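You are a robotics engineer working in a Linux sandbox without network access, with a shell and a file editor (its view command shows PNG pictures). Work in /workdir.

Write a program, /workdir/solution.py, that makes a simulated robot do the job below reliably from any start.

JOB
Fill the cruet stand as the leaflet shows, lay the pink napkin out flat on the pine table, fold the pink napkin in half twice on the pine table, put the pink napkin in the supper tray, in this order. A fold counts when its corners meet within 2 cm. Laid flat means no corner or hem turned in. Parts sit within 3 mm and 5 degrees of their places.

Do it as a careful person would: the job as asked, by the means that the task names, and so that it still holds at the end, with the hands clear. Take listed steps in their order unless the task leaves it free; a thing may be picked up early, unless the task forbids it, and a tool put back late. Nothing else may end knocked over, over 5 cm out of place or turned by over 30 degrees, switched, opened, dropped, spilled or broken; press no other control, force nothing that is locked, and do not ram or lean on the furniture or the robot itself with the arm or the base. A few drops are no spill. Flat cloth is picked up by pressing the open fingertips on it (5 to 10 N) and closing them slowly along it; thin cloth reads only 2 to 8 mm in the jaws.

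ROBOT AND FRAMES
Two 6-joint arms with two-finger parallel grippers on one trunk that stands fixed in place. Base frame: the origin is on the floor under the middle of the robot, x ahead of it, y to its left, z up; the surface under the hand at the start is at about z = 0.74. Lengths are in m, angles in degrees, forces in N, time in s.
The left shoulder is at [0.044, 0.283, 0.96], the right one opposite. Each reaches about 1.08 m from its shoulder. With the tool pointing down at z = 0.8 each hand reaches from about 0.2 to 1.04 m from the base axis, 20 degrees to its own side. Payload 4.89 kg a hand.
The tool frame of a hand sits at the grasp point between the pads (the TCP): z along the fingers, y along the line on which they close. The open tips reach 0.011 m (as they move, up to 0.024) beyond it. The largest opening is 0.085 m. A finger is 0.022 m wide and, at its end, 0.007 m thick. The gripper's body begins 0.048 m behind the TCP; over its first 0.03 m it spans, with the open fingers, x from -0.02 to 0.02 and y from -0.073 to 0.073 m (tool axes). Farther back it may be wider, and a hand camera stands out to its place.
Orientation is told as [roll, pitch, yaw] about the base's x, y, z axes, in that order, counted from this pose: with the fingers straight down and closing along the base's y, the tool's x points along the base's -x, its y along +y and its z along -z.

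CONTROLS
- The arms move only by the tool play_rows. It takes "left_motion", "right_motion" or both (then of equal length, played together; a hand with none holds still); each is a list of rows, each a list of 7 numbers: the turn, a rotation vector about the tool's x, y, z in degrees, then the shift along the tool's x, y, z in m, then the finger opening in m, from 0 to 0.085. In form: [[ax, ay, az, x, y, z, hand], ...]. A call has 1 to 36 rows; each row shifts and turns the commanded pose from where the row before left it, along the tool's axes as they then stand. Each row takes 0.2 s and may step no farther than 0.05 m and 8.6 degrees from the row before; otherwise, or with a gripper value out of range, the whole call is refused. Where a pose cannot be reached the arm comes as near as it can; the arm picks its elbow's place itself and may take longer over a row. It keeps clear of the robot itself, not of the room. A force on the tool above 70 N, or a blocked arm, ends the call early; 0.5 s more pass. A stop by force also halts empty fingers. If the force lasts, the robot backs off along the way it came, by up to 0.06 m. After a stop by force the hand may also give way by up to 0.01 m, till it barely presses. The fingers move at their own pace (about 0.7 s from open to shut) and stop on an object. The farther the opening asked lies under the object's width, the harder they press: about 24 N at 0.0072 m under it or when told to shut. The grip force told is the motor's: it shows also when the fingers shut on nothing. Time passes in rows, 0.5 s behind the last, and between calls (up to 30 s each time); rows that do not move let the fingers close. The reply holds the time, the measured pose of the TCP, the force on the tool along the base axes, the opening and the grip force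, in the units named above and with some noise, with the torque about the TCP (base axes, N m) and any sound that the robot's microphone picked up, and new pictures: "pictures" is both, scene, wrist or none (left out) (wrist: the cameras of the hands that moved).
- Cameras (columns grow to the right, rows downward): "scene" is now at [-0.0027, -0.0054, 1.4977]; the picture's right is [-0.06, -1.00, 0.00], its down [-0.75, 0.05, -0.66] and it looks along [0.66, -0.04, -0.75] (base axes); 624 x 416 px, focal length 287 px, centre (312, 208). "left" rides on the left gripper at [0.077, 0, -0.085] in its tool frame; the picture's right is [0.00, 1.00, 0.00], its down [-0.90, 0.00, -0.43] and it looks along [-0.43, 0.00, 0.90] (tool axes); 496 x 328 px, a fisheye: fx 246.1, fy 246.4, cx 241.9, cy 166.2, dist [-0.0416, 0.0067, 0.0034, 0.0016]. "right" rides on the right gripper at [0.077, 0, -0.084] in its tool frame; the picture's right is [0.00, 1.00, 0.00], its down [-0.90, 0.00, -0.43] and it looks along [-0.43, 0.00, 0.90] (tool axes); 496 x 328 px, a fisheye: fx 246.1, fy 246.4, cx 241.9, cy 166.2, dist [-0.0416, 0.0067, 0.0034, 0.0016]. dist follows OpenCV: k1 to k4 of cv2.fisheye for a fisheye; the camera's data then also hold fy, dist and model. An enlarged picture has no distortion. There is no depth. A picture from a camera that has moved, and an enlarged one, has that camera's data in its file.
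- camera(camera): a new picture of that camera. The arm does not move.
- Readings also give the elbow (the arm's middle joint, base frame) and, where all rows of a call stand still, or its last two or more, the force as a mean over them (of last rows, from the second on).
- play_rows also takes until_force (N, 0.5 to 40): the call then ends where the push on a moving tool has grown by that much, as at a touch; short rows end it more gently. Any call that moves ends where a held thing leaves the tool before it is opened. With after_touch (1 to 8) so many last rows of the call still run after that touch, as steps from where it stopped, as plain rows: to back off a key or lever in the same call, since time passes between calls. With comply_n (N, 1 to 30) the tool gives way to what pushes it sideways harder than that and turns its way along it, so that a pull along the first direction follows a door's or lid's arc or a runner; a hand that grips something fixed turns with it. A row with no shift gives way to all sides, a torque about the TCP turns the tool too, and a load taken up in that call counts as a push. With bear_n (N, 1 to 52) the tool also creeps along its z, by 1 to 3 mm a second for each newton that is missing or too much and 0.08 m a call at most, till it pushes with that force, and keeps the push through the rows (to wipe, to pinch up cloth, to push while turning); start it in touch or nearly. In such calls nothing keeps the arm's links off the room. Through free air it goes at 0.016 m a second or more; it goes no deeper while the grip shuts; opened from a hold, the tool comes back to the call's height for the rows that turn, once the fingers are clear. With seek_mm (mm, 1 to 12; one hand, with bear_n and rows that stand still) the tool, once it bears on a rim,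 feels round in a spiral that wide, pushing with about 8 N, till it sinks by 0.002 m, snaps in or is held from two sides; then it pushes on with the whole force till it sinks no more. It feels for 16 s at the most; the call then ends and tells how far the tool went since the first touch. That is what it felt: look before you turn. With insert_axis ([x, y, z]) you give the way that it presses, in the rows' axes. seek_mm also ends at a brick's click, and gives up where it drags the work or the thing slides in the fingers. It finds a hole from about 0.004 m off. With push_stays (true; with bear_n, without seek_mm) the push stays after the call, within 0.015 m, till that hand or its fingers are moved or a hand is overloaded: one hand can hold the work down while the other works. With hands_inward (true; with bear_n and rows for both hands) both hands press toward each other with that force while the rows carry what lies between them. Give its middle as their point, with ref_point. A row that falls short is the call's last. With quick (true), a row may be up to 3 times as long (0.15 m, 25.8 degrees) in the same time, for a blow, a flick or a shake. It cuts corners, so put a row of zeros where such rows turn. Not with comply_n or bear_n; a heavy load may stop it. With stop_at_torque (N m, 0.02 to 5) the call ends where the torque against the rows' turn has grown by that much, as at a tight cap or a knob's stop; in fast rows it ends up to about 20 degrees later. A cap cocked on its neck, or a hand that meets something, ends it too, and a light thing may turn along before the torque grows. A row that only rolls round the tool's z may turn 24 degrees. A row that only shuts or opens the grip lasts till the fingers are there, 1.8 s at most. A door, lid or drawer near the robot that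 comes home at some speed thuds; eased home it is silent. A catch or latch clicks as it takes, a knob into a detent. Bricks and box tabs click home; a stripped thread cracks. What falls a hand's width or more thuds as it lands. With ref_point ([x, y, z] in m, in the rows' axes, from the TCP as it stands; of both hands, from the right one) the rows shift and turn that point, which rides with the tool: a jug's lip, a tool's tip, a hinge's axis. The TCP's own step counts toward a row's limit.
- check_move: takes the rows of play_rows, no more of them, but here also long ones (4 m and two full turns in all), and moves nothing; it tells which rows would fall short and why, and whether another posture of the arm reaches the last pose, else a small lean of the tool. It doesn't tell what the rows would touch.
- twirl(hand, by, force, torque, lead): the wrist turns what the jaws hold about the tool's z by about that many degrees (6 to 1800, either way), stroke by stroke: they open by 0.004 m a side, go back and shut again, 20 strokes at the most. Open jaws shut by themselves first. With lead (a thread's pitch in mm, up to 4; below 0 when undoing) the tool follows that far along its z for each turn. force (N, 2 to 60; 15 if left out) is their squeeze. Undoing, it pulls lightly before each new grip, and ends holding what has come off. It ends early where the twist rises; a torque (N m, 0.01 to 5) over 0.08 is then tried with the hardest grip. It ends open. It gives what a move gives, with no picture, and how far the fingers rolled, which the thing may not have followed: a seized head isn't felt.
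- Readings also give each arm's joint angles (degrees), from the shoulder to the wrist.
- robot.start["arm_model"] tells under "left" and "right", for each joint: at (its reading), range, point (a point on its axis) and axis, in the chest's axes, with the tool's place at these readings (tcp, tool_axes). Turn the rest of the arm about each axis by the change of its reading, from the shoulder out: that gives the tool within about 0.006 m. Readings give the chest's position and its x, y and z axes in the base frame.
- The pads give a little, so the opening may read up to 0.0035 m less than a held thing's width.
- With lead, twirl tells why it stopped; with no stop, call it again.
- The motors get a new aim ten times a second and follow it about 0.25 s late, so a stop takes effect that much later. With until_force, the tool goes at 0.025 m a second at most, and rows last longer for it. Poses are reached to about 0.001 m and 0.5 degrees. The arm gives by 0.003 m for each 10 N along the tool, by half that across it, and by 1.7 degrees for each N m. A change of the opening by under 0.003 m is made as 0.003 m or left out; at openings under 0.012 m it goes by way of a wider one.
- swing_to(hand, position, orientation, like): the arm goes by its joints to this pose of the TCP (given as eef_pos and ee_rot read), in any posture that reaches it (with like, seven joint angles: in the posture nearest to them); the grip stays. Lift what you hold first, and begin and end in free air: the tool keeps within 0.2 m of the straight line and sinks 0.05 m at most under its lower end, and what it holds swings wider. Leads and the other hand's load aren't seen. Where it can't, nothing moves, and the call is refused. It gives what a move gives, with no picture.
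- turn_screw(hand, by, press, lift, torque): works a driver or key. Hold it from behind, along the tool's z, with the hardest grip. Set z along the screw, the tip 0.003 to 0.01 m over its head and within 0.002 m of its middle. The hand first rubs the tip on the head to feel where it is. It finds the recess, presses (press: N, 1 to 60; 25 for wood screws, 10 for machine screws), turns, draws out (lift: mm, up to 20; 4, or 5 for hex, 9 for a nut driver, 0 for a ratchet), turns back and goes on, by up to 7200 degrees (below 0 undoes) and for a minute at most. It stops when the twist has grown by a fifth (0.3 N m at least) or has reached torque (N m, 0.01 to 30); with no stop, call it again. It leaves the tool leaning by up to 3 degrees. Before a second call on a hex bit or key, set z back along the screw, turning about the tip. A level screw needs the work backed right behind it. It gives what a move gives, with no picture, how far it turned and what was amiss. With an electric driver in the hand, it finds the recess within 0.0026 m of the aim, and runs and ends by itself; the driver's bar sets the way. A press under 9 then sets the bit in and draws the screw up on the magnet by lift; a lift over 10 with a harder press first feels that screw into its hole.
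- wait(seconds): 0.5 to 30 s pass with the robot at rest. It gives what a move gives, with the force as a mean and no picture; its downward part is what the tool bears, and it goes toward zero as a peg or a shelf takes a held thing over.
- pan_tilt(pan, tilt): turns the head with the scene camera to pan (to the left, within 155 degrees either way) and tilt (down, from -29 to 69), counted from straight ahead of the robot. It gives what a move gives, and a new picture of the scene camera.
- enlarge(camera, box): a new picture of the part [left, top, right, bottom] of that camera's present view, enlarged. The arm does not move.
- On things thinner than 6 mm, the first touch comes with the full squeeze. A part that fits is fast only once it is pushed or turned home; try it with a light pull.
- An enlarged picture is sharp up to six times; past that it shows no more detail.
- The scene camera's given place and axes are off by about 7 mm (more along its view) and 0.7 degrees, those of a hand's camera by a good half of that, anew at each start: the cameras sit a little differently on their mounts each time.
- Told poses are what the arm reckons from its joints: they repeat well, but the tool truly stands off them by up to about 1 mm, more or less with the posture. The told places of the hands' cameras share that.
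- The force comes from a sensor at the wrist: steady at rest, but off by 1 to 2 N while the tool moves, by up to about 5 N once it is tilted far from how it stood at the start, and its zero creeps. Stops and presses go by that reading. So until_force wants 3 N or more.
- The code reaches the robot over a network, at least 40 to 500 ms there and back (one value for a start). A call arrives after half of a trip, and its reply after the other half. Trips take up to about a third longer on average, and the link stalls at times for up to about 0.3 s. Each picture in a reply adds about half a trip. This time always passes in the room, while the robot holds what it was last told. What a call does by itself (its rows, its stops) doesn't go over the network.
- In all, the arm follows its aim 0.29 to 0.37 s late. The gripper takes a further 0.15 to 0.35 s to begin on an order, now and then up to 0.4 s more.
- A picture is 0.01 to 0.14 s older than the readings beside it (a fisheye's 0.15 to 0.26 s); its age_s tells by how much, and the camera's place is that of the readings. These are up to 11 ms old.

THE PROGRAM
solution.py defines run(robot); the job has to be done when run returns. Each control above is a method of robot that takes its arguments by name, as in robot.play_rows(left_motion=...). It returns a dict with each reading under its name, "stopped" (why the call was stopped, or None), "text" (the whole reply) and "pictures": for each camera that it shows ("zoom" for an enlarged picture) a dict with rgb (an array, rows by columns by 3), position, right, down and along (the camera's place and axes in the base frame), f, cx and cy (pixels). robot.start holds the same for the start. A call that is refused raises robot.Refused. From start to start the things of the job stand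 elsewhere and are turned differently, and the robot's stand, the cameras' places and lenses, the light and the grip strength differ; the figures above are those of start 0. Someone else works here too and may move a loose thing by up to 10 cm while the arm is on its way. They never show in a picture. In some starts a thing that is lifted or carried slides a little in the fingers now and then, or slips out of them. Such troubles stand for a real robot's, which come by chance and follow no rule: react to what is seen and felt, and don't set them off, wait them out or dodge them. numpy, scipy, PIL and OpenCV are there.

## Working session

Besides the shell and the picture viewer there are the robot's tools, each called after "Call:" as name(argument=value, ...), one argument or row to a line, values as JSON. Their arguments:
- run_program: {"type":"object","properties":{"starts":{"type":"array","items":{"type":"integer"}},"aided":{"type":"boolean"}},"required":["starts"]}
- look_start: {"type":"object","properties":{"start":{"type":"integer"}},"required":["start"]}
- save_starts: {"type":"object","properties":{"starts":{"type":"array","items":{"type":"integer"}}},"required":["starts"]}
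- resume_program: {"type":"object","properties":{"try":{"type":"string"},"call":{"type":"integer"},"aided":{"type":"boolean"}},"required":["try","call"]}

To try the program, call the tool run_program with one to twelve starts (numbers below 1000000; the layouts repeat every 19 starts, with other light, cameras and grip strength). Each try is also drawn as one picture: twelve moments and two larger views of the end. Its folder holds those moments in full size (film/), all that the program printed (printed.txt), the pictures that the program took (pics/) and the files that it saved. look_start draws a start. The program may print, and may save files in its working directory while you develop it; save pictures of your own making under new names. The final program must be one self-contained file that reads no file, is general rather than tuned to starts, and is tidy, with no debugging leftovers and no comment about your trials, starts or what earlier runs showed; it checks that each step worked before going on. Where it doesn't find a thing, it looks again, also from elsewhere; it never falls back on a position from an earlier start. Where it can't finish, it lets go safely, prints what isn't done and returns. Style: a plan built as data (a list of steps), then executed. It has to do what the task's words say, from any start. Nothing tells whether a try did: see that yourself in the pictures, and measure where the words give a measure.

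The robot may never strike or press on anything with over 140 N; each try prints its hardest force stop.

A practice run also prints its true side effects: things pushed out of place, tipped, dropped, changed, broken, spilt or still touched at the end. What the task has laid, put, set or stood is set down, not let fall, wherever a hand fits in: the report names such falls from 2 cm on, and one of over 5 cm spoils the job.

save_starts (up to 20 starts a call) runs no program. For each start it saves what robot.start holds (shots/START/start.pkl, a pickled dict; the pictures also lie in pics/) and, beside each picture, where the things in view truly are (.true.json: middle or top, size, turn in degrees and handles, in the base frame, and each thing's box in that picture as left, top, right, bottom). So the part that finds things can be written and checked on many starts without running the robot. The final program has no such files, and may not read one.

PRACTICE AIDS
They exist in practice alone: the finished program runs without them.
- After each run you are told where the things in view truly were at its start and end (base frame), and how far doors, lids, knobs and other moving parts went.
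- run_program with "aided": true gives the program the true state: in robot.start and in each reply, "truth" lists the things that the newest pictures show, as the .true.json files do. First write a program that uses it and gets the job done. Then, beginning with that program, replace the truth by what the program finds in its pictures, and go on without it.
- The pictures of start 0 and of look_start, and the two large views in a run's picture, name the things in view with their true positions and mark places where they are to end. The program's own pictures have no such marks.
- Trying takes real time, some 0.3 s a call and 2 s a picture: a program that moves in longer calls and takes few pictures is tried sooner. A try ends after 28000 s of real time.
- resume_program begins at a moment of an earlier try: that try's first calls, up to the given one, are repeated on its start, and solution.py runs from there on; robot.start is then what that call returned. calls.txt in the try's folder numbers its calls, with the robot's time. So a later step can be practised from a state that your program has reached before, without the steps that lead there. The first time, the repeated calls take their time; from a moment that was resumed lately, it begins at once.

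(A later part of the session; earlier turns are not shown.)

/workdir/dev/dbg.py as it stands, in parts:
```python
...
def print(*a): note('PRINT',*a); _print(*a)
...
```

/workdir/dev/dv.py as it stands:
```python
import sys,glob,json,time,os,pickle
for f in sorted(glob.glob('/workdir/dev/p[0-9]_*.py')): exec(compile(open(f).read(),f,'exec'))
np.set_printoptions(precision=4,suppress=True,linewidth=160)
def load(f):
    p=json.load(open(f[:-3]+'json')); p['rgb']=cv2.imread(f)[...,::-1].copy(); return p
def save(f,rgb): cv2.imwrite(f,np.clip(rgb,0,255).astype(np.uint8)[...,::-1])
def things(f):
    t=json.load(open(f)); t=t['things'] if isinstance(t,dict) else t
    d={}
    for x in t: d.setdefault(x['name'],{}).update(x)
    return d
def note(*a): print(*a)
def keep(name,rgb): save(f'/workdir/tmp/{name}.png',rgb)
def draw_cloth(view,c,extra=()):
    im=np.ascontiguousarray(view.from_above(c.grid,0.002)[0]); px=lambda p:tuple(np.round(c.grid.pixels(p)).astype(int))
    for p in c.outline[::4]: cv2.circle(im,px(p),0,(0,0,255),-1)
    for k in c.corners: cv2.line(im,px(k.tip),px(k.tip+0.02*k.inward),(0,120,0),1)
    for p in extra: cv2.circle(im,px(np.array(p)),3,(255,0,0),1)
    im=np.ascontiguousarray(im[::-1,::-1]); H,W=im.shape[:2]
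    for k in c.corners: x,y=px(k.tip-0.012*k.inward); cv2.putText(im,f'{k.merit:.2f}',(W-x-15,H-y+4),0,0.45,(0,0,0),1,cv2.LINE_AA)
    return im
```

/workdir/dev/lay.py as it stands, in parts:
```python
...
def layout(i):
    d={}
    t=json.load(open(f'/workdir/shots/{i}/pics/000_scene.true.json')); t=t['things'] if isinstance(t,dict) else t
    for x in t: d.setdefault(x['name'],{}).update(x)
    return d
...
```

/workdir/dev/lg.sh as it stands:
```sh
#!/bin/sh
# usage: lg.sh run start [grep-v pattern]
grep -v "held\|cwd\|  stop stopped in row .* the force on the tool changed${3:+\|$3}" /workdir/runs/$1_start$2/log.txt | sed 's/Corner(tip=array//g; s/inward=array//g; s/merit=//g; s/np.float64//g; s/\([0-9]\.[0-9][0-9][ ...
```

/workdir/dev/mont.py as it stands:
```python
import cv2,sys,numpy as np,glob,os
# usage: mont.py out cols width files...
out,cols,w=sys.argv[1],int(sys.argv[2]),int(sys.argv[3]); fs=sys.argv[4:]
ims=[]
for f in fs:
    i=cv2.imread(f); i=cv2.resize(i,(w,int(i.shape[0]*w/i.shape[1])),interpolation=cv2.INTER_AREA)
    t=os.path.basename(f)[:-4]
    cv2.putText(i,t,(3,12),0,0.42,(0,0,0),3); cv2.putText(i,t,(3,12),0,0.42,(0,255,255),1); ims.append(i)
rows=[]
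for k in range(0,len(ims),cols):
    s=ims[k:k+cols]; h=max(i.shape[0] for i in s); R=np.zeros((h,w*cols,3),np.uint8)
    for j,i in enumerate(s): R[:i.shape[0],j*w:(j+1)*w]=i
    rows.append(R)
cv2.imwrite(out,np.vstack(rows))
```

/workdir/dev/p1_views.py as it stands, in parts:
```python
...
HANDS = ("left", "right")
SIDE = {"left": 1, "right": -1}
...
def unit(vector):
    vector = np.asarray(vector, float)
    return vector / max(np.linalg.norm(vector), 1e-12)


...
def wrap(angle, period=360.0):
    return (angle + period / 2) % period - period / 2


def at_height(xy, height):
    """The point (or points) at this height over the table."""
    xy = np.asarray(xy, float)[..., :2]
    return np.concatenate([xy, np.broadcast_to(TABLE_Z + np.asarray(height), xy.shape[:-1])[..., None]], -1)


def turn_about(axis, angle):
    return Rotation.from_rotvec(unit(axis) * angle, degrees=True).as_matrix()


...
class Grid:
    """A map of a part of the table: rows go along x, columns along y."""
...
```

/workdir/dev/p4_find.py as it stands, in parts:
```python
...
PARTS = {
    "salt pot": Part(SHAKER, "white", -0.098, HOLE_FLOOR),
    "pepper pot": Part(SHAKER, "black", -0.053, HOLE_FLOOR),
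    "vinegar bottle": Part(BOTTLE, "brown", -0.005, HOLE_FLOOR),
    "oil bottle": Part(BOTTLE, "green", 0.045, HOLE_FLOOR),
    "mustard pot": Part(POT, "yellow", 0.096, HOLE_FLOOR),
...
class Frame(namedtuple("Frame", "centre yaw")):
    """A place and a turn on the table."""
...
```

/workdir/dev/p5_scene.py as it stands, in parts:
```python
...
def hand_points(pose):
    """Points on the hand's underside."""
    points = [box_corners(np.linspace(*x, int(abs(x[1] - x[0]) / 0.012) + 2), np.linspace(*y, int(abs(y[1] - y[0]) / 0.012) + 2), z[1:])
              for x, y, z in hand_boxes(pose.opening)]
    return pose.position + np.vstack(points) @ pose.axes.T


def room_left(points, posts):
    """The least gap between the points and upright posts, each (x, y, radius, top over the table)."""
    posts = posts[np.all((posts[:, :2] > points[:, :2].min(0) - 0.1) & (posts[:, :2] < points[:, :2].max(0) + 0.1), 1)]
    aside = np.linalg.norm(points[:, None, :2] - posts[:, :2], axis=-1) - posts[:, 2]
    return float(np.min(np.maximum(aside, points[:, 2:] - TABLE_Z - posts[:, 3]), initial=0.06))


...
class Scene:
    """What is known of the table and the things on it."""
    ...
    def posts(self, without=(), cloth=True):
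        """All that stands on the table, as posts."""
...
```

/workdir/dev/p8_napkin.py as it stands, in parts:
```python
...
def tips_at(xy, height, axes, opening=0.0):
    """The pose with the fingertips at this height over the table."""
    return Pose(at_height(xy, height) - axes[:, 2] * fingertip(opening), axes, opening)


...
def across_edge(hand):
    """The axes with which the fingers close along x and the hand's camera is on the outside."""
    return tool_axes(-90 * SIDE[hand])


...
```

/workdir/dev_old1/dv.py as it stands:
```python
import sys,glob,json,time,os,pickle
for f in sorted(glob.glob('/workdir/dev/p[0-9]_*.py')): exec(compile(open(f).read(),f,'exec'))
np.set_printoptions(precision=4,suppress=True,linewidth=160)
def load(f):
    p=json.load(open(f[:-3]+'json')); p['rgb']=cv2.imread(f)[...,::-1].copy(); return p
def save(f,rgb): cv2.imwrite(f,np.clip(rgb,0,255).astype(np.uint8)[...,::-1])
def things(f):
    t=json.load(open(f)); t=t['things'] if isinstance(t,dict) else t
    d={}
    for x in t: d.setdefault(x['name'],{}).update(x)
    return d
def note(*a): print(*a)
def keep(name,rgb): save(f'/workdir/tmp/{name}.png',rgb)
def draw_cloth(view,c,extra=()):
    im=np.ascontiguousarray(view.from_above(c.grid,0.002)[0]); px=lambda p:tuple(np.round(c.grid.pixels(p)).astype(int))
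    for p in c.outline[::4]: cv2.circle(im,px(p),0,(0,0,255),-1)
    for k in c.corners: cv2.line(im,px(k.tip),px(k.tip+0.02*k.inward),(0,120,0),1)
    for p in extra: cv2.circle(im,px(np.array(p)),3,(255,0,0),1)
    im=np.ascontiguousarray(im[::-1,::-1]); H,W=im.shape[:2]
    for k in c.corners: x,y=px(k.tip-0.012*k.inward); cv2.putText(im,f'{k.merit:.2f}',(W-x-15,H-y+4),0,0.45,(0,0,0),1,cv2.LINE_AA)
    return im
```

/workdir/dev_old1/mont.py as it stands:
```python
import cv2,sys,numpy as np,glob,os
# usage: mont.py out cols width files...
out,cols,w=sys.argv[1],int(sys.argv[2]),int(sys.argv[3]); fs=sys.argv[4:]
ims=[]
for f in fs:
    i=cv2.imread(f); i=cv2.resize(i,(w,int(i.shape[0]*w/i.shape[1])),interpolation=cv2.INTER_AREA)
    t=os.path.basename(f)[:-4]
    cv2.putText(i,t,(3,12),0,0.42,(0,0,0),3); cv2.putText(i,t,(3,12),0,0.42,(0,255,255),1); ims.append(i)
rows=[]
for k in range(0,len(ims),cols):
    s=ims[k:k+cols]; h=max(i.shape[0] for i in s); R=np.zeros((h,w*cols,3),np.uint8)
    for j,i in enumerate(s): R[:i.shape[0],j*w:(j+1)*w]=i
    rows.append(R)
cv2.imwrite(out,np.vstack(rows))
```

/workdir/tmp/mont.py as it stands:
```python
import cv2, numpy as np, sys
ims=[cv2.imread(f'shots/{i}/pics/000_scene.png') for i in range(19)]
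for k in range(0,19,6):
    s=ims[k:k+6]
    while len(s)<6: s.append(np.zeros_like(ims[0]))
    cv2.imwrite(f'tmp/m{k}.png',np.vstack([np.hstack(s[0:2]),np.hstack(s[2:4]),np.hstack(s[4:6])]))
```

View /workdir/tmp/lay.png

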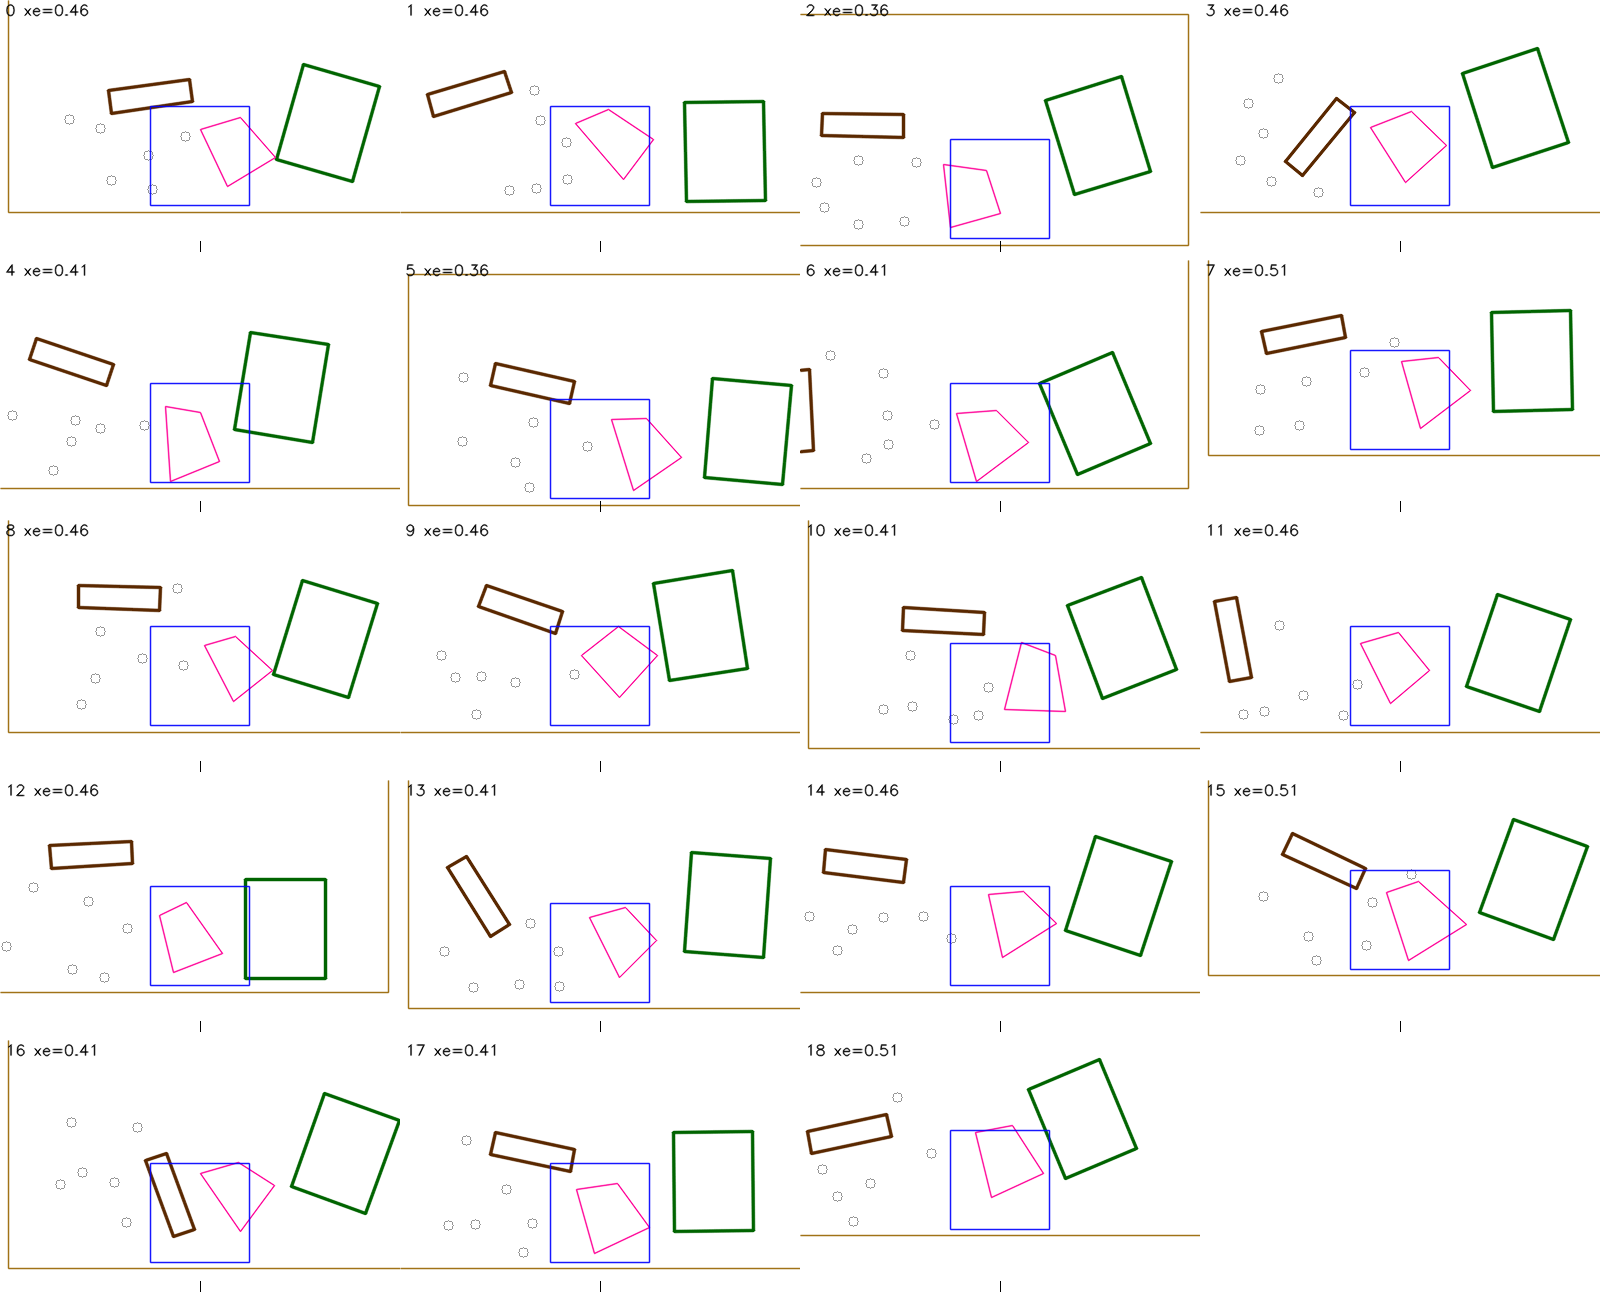

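```bash
cd /workdir && cat > dev/room.py <<'E'
exec(open('/workdir/dev/dv.py').read())
exec(open('/workdir/dev/lay.py').read().split("if __name__")[0].split('\n',1)[1])
def mk(i):
    d=layout(i); s=Scene(None); T=d['pine table']; s.table=Frame(np.array(T['top'][:2]),0.0)
    t=d['supper tray']; s.tray=Frame(np.array(t.get('centre',t.get('top'))[:2]),t['yaw']+90)
    k=d['cruet stand']; s.stand=Frame(np.array(k['centre'][:2]),k['yaw']+180); s.seated=list(PARTS); return s,T['top'][0]-0.35
if __name__=='__main__':
  for i in range(19):
    out=[]
    for dt,ds in ((0,0),(0.04,0),(0.1,0),(0,0.04),(0.04,0.04)):
        s,xe=mk(i); s.tray=Frame(s.tray.centre+[0,-dt],s.tray.yaw); s.stand=Frame(s.stand.centre+ds*unit([1,0.6] if i not in (16,3) else [0,1]),s.stand.yaw); posts=s.posts()
        sq=Grid((0,-0.156),(0.331,0.157),0.0156).xy.reshape(-1,2); best=(-1,0,0)
        for y in np.arange(-0.25,0.25,0.01):
            if np.hypot(xe-0.08-0.044,0.42-abs(y)-0.137)<0.285: continue
            m=room_left(at_height(sq+[xe,y],0.0),posts)
            m2=min(room_left(hand_points(tips_at([xe+0.305,y+0.137*SIDE[h]],0.016,turn_about([0,1,0],20)@across_edge(h),0.025)),posts) for h in HANDS)
            best=max(best,(round(min(m,m2),3),round(-abs(y),2),round(y,2),m))
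        out.append(f'{best[0]*1000:4.0f}({best[3]*1000:3.0f})@{best[2]:5.2f}')
    print(i,round(xe,2),round(wrap(s.stand.yaw)),' '.join(out))
E
python3 dev/room.py
```

```text
0 0.45 -82   -5( -4)@-0.13   -4( -4)@-0.17   16( 16)@-0.16    7(  7)@ 0.18    7( 16)@-0.10
1 0.45 107   60( 60)@-0.01   60( 60)@-0.01   60( 60)@-0.01   60( 60)@ 0.00   60( 60)@ 0.00
2 0.35 -91   39( 43)@ 0.03   44( 60)@ 0.01   60( 60)@ 0.00   43( 60)@ 0.05   60( 60)@ 0.03
3 0.45 141   17( 20)@-0.04   27( 34)@-0.05   42( 48)@-0.11   27( 34)@-0.01   34( 39)@-0.06
4 0.4 71   19( 28)@ 0.08   19( 28)@ 0.04   42( 48)@ 0.00   20( 28)@ 0.08   31( 38)@ 0.05
5 0.35 77   19( 28)@-0.10   19( 28)@-0.10   19( 28)@-0.10   19( 37)@-0.08   19( 37)@-0.08
6 0.4 3   60( 60)@ 0.10   60( 60)@ 0.06   60( 60)@ 0.00   60( 60)@ 0.10   60( 60)@ 0.06
7 0.5 102   38( 41)@-0.08   53( 60)@-0.10   60( 60)@-0.11   59( 60)@-0.05   60( 60)@-0.06
8 0.45 -92   15( 15)@-0.05   35( 35)@-0.07   41( 55)@-0.11   35( 35)@-0.03   43( 45)@-0.06
9 0.45 -109   -5( -5)@-0.05    6(  6)@-0.06   24( 44)@-0.08    7( 11)@-0.01   24( 24)@-0.04
10 0.4 87    6( 17)@ 0.16   11( 15)@-0.11   19( 39)@-0.14   22( 50)@ 0.16   22( 50)@ 0.16
11 0.45 -169   60( 60)@ 0.02   60( 60)@ 0.00   60( 60)@ 0.00   60( 60)@ 0.02   60( 60)@ 0.00
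12 0.45 93   18( 21)@ 0.04   31( 31)@ 0.01   53( 60)@-0.02   40( 41)@ 0.06   51( 51)@ 0.03
13 0.4 -148   60( 60)@ 0.00   60( 60)@ 0.00   60( 60)@ 0.00   60( 60)@ 0.00   60( 60)@ 0.00
14 0.45 83   51( 51)@ 0.01   60( 60)@ 0.00   60( 60)@ 0.00   60( 60)@ 0.02   60( 60)@ 0.00
15 0.5 -115   14( 15)@-0.07   32( 34)@-0.09   41( 44)@-0.14   24( 24)@-0.06   24( 37)@-0.06
16 0.4 -160   -4( -4)@-0.14    9(  9)@-0.15   39( 39)@-0.18    9(  9)@-0.11   29( 29)@-0.13
17 0.4 -102   -1( -1)@-0.16    5( 15)@-0.09   24( 35)@-0.11    5(  5)@-0.05   21( 25)@-0.08
18 0.5 -78   38( 48)@ 0.08   43( 60)@ 0.06   60( 60)@ 0.02   42( 48)@ 0.08   52( 60)@ 0.07
```

```bash
cd /workdir && dev/lg.sh 040 14 "corner seen\|pair" | cut -d']' -f2- | sed -n '8,40p' | cut -c1-150;  python3 dev/mont.py tmp/m.png 4 440 $(ls runs/040_start14/k*cloth* | sed -n '3,6p')
```

```text
   taut 0.226
   lean 20
 CLOTH area 0.915 open 0.81 top 0.765 [[509,148,1],[499,-167,9],[722,-162,2],[726,103,1]] gaps [315,376,222,223,353,265]
   flat? [0.315 0.266 0.287 0.270] 0.037 [0.77,0.85,0.29,0.58] 1.016
   TRUE slid [[432,125,-12],[428,-187,3],[655,-176,2],[647,93,1]] gaps [312,375,218,227,355,269] top 0.763 tips [[462,97,56],[461,-156,56]]
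   TRUE scooped [[436,114,32],[439,-182,27],[651,-176,2],[642,94,1]] gaps [296,362,209,214,344,270] top 0.772 tips [[451,110,7],[450,-171,7]]
   taut 0.291
   lean 30
 CLOTH area 1.098 open 1 top 0.747 [[768,124,1],[763,-189,1],[450,-186,1],[455,122,4]] gaps [313,444,313,313,438,308]
   flat? [0.308  0.310 0.314 0.312] 0.007 [0.56,0.86,0.8,0.88] 1.02
   TRUE slid [[744,129,1],[743,-183,1],[438,-183,-15],[431,123,-8]] gaps [312,437,313,305,437,306] top 0.745 tips [[462,92,57],[461,-152,57]]
   TRUE scooped [[740,126,1],[734,-188,1],[448,-179,12],[440,121,24]] gaps [314,422,301,286,427,300] top 0.765 tips [[450,106,6],[451,-166,7]]
   taut 0.279
   lean 30
 CLOTH area 1.098 open 1 top 0.754 [[449,127,1],[453,-188,6],[756,-181,14],[765,121,7]] gaps [315,435,316,303,439,302]
   flat? [0.315 0.311 0.307  0.322] 0.010 [0.84,0.9,0.94,0.66] 0.999
   TRUE slid [[432,127,-11],[429,-187,2],[735,-182,14],[743,121,7]] gaps [314,433,312,306,440,303] top 0.754 tips [[462,97,57],[461,-157,57]]
   TRUE scooped [[437,118,31],[440,-184,25],[732,-183,13],[738,122,7]] gaps [302,422,302,292,428,305] top 0.771 tips [[451,111,7],[450,-170,7]]
   taut 0.286
   lean 30
 CLOTH area 1.111 open 1 top 0.748 [[766,124,1],[760,-188,1],[447,-184,0],[449,124,4]] gaps [312,443,317,313,441,308]
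   flat? [0.309  0.313 0.313 0.314] 0.046 [0.67,0.89,0.82,0.83] 1.023
   TRUE slid [[745,123,1],[741,-188,1],[442,-183,-18],[430,124,-7]] gaps [311,431,315,300,441,307] top 0.744 tips [[461,93,57],[461,-153,57]]
   TRUE scooped [[741,120,1],[727,-194,1],[447,-179,12],[440,121,25]] gaps [314,419,302,281,427,300] top 0.765 tips [[450,106,7],[451,-166,7]]
   taut 0.279
   lean 30
 CLOTH area 1.12 open 1 top 0.76 [[444,123,1],[457,-193,6],[755,-178,20],[761,125,7]] gaps [316,433,317,299,440,303]
   flat? [0.316 0.315 0.308  0.323] 0.045 [0.8,0.91,0.91,0.64] 1.011
   TRUE slid [[430,127,-15],[430,-188,2],[730,-180,20],[740,124,7]] gaps [315,431,311,301,440,304] top 0.76 tips [[462,98,56],[462,-157,56]]
   TRUE scooped [[435,117,33],[442,-185,22],[730,-179,20],[736,127,6]] gaps [302,418,302,288,429,306] top 0.773 tips [[450,111,7],[451,-170,6]]
   taut 0.287
   lean 30
 TROUBLE the napkin does not lie flat
```

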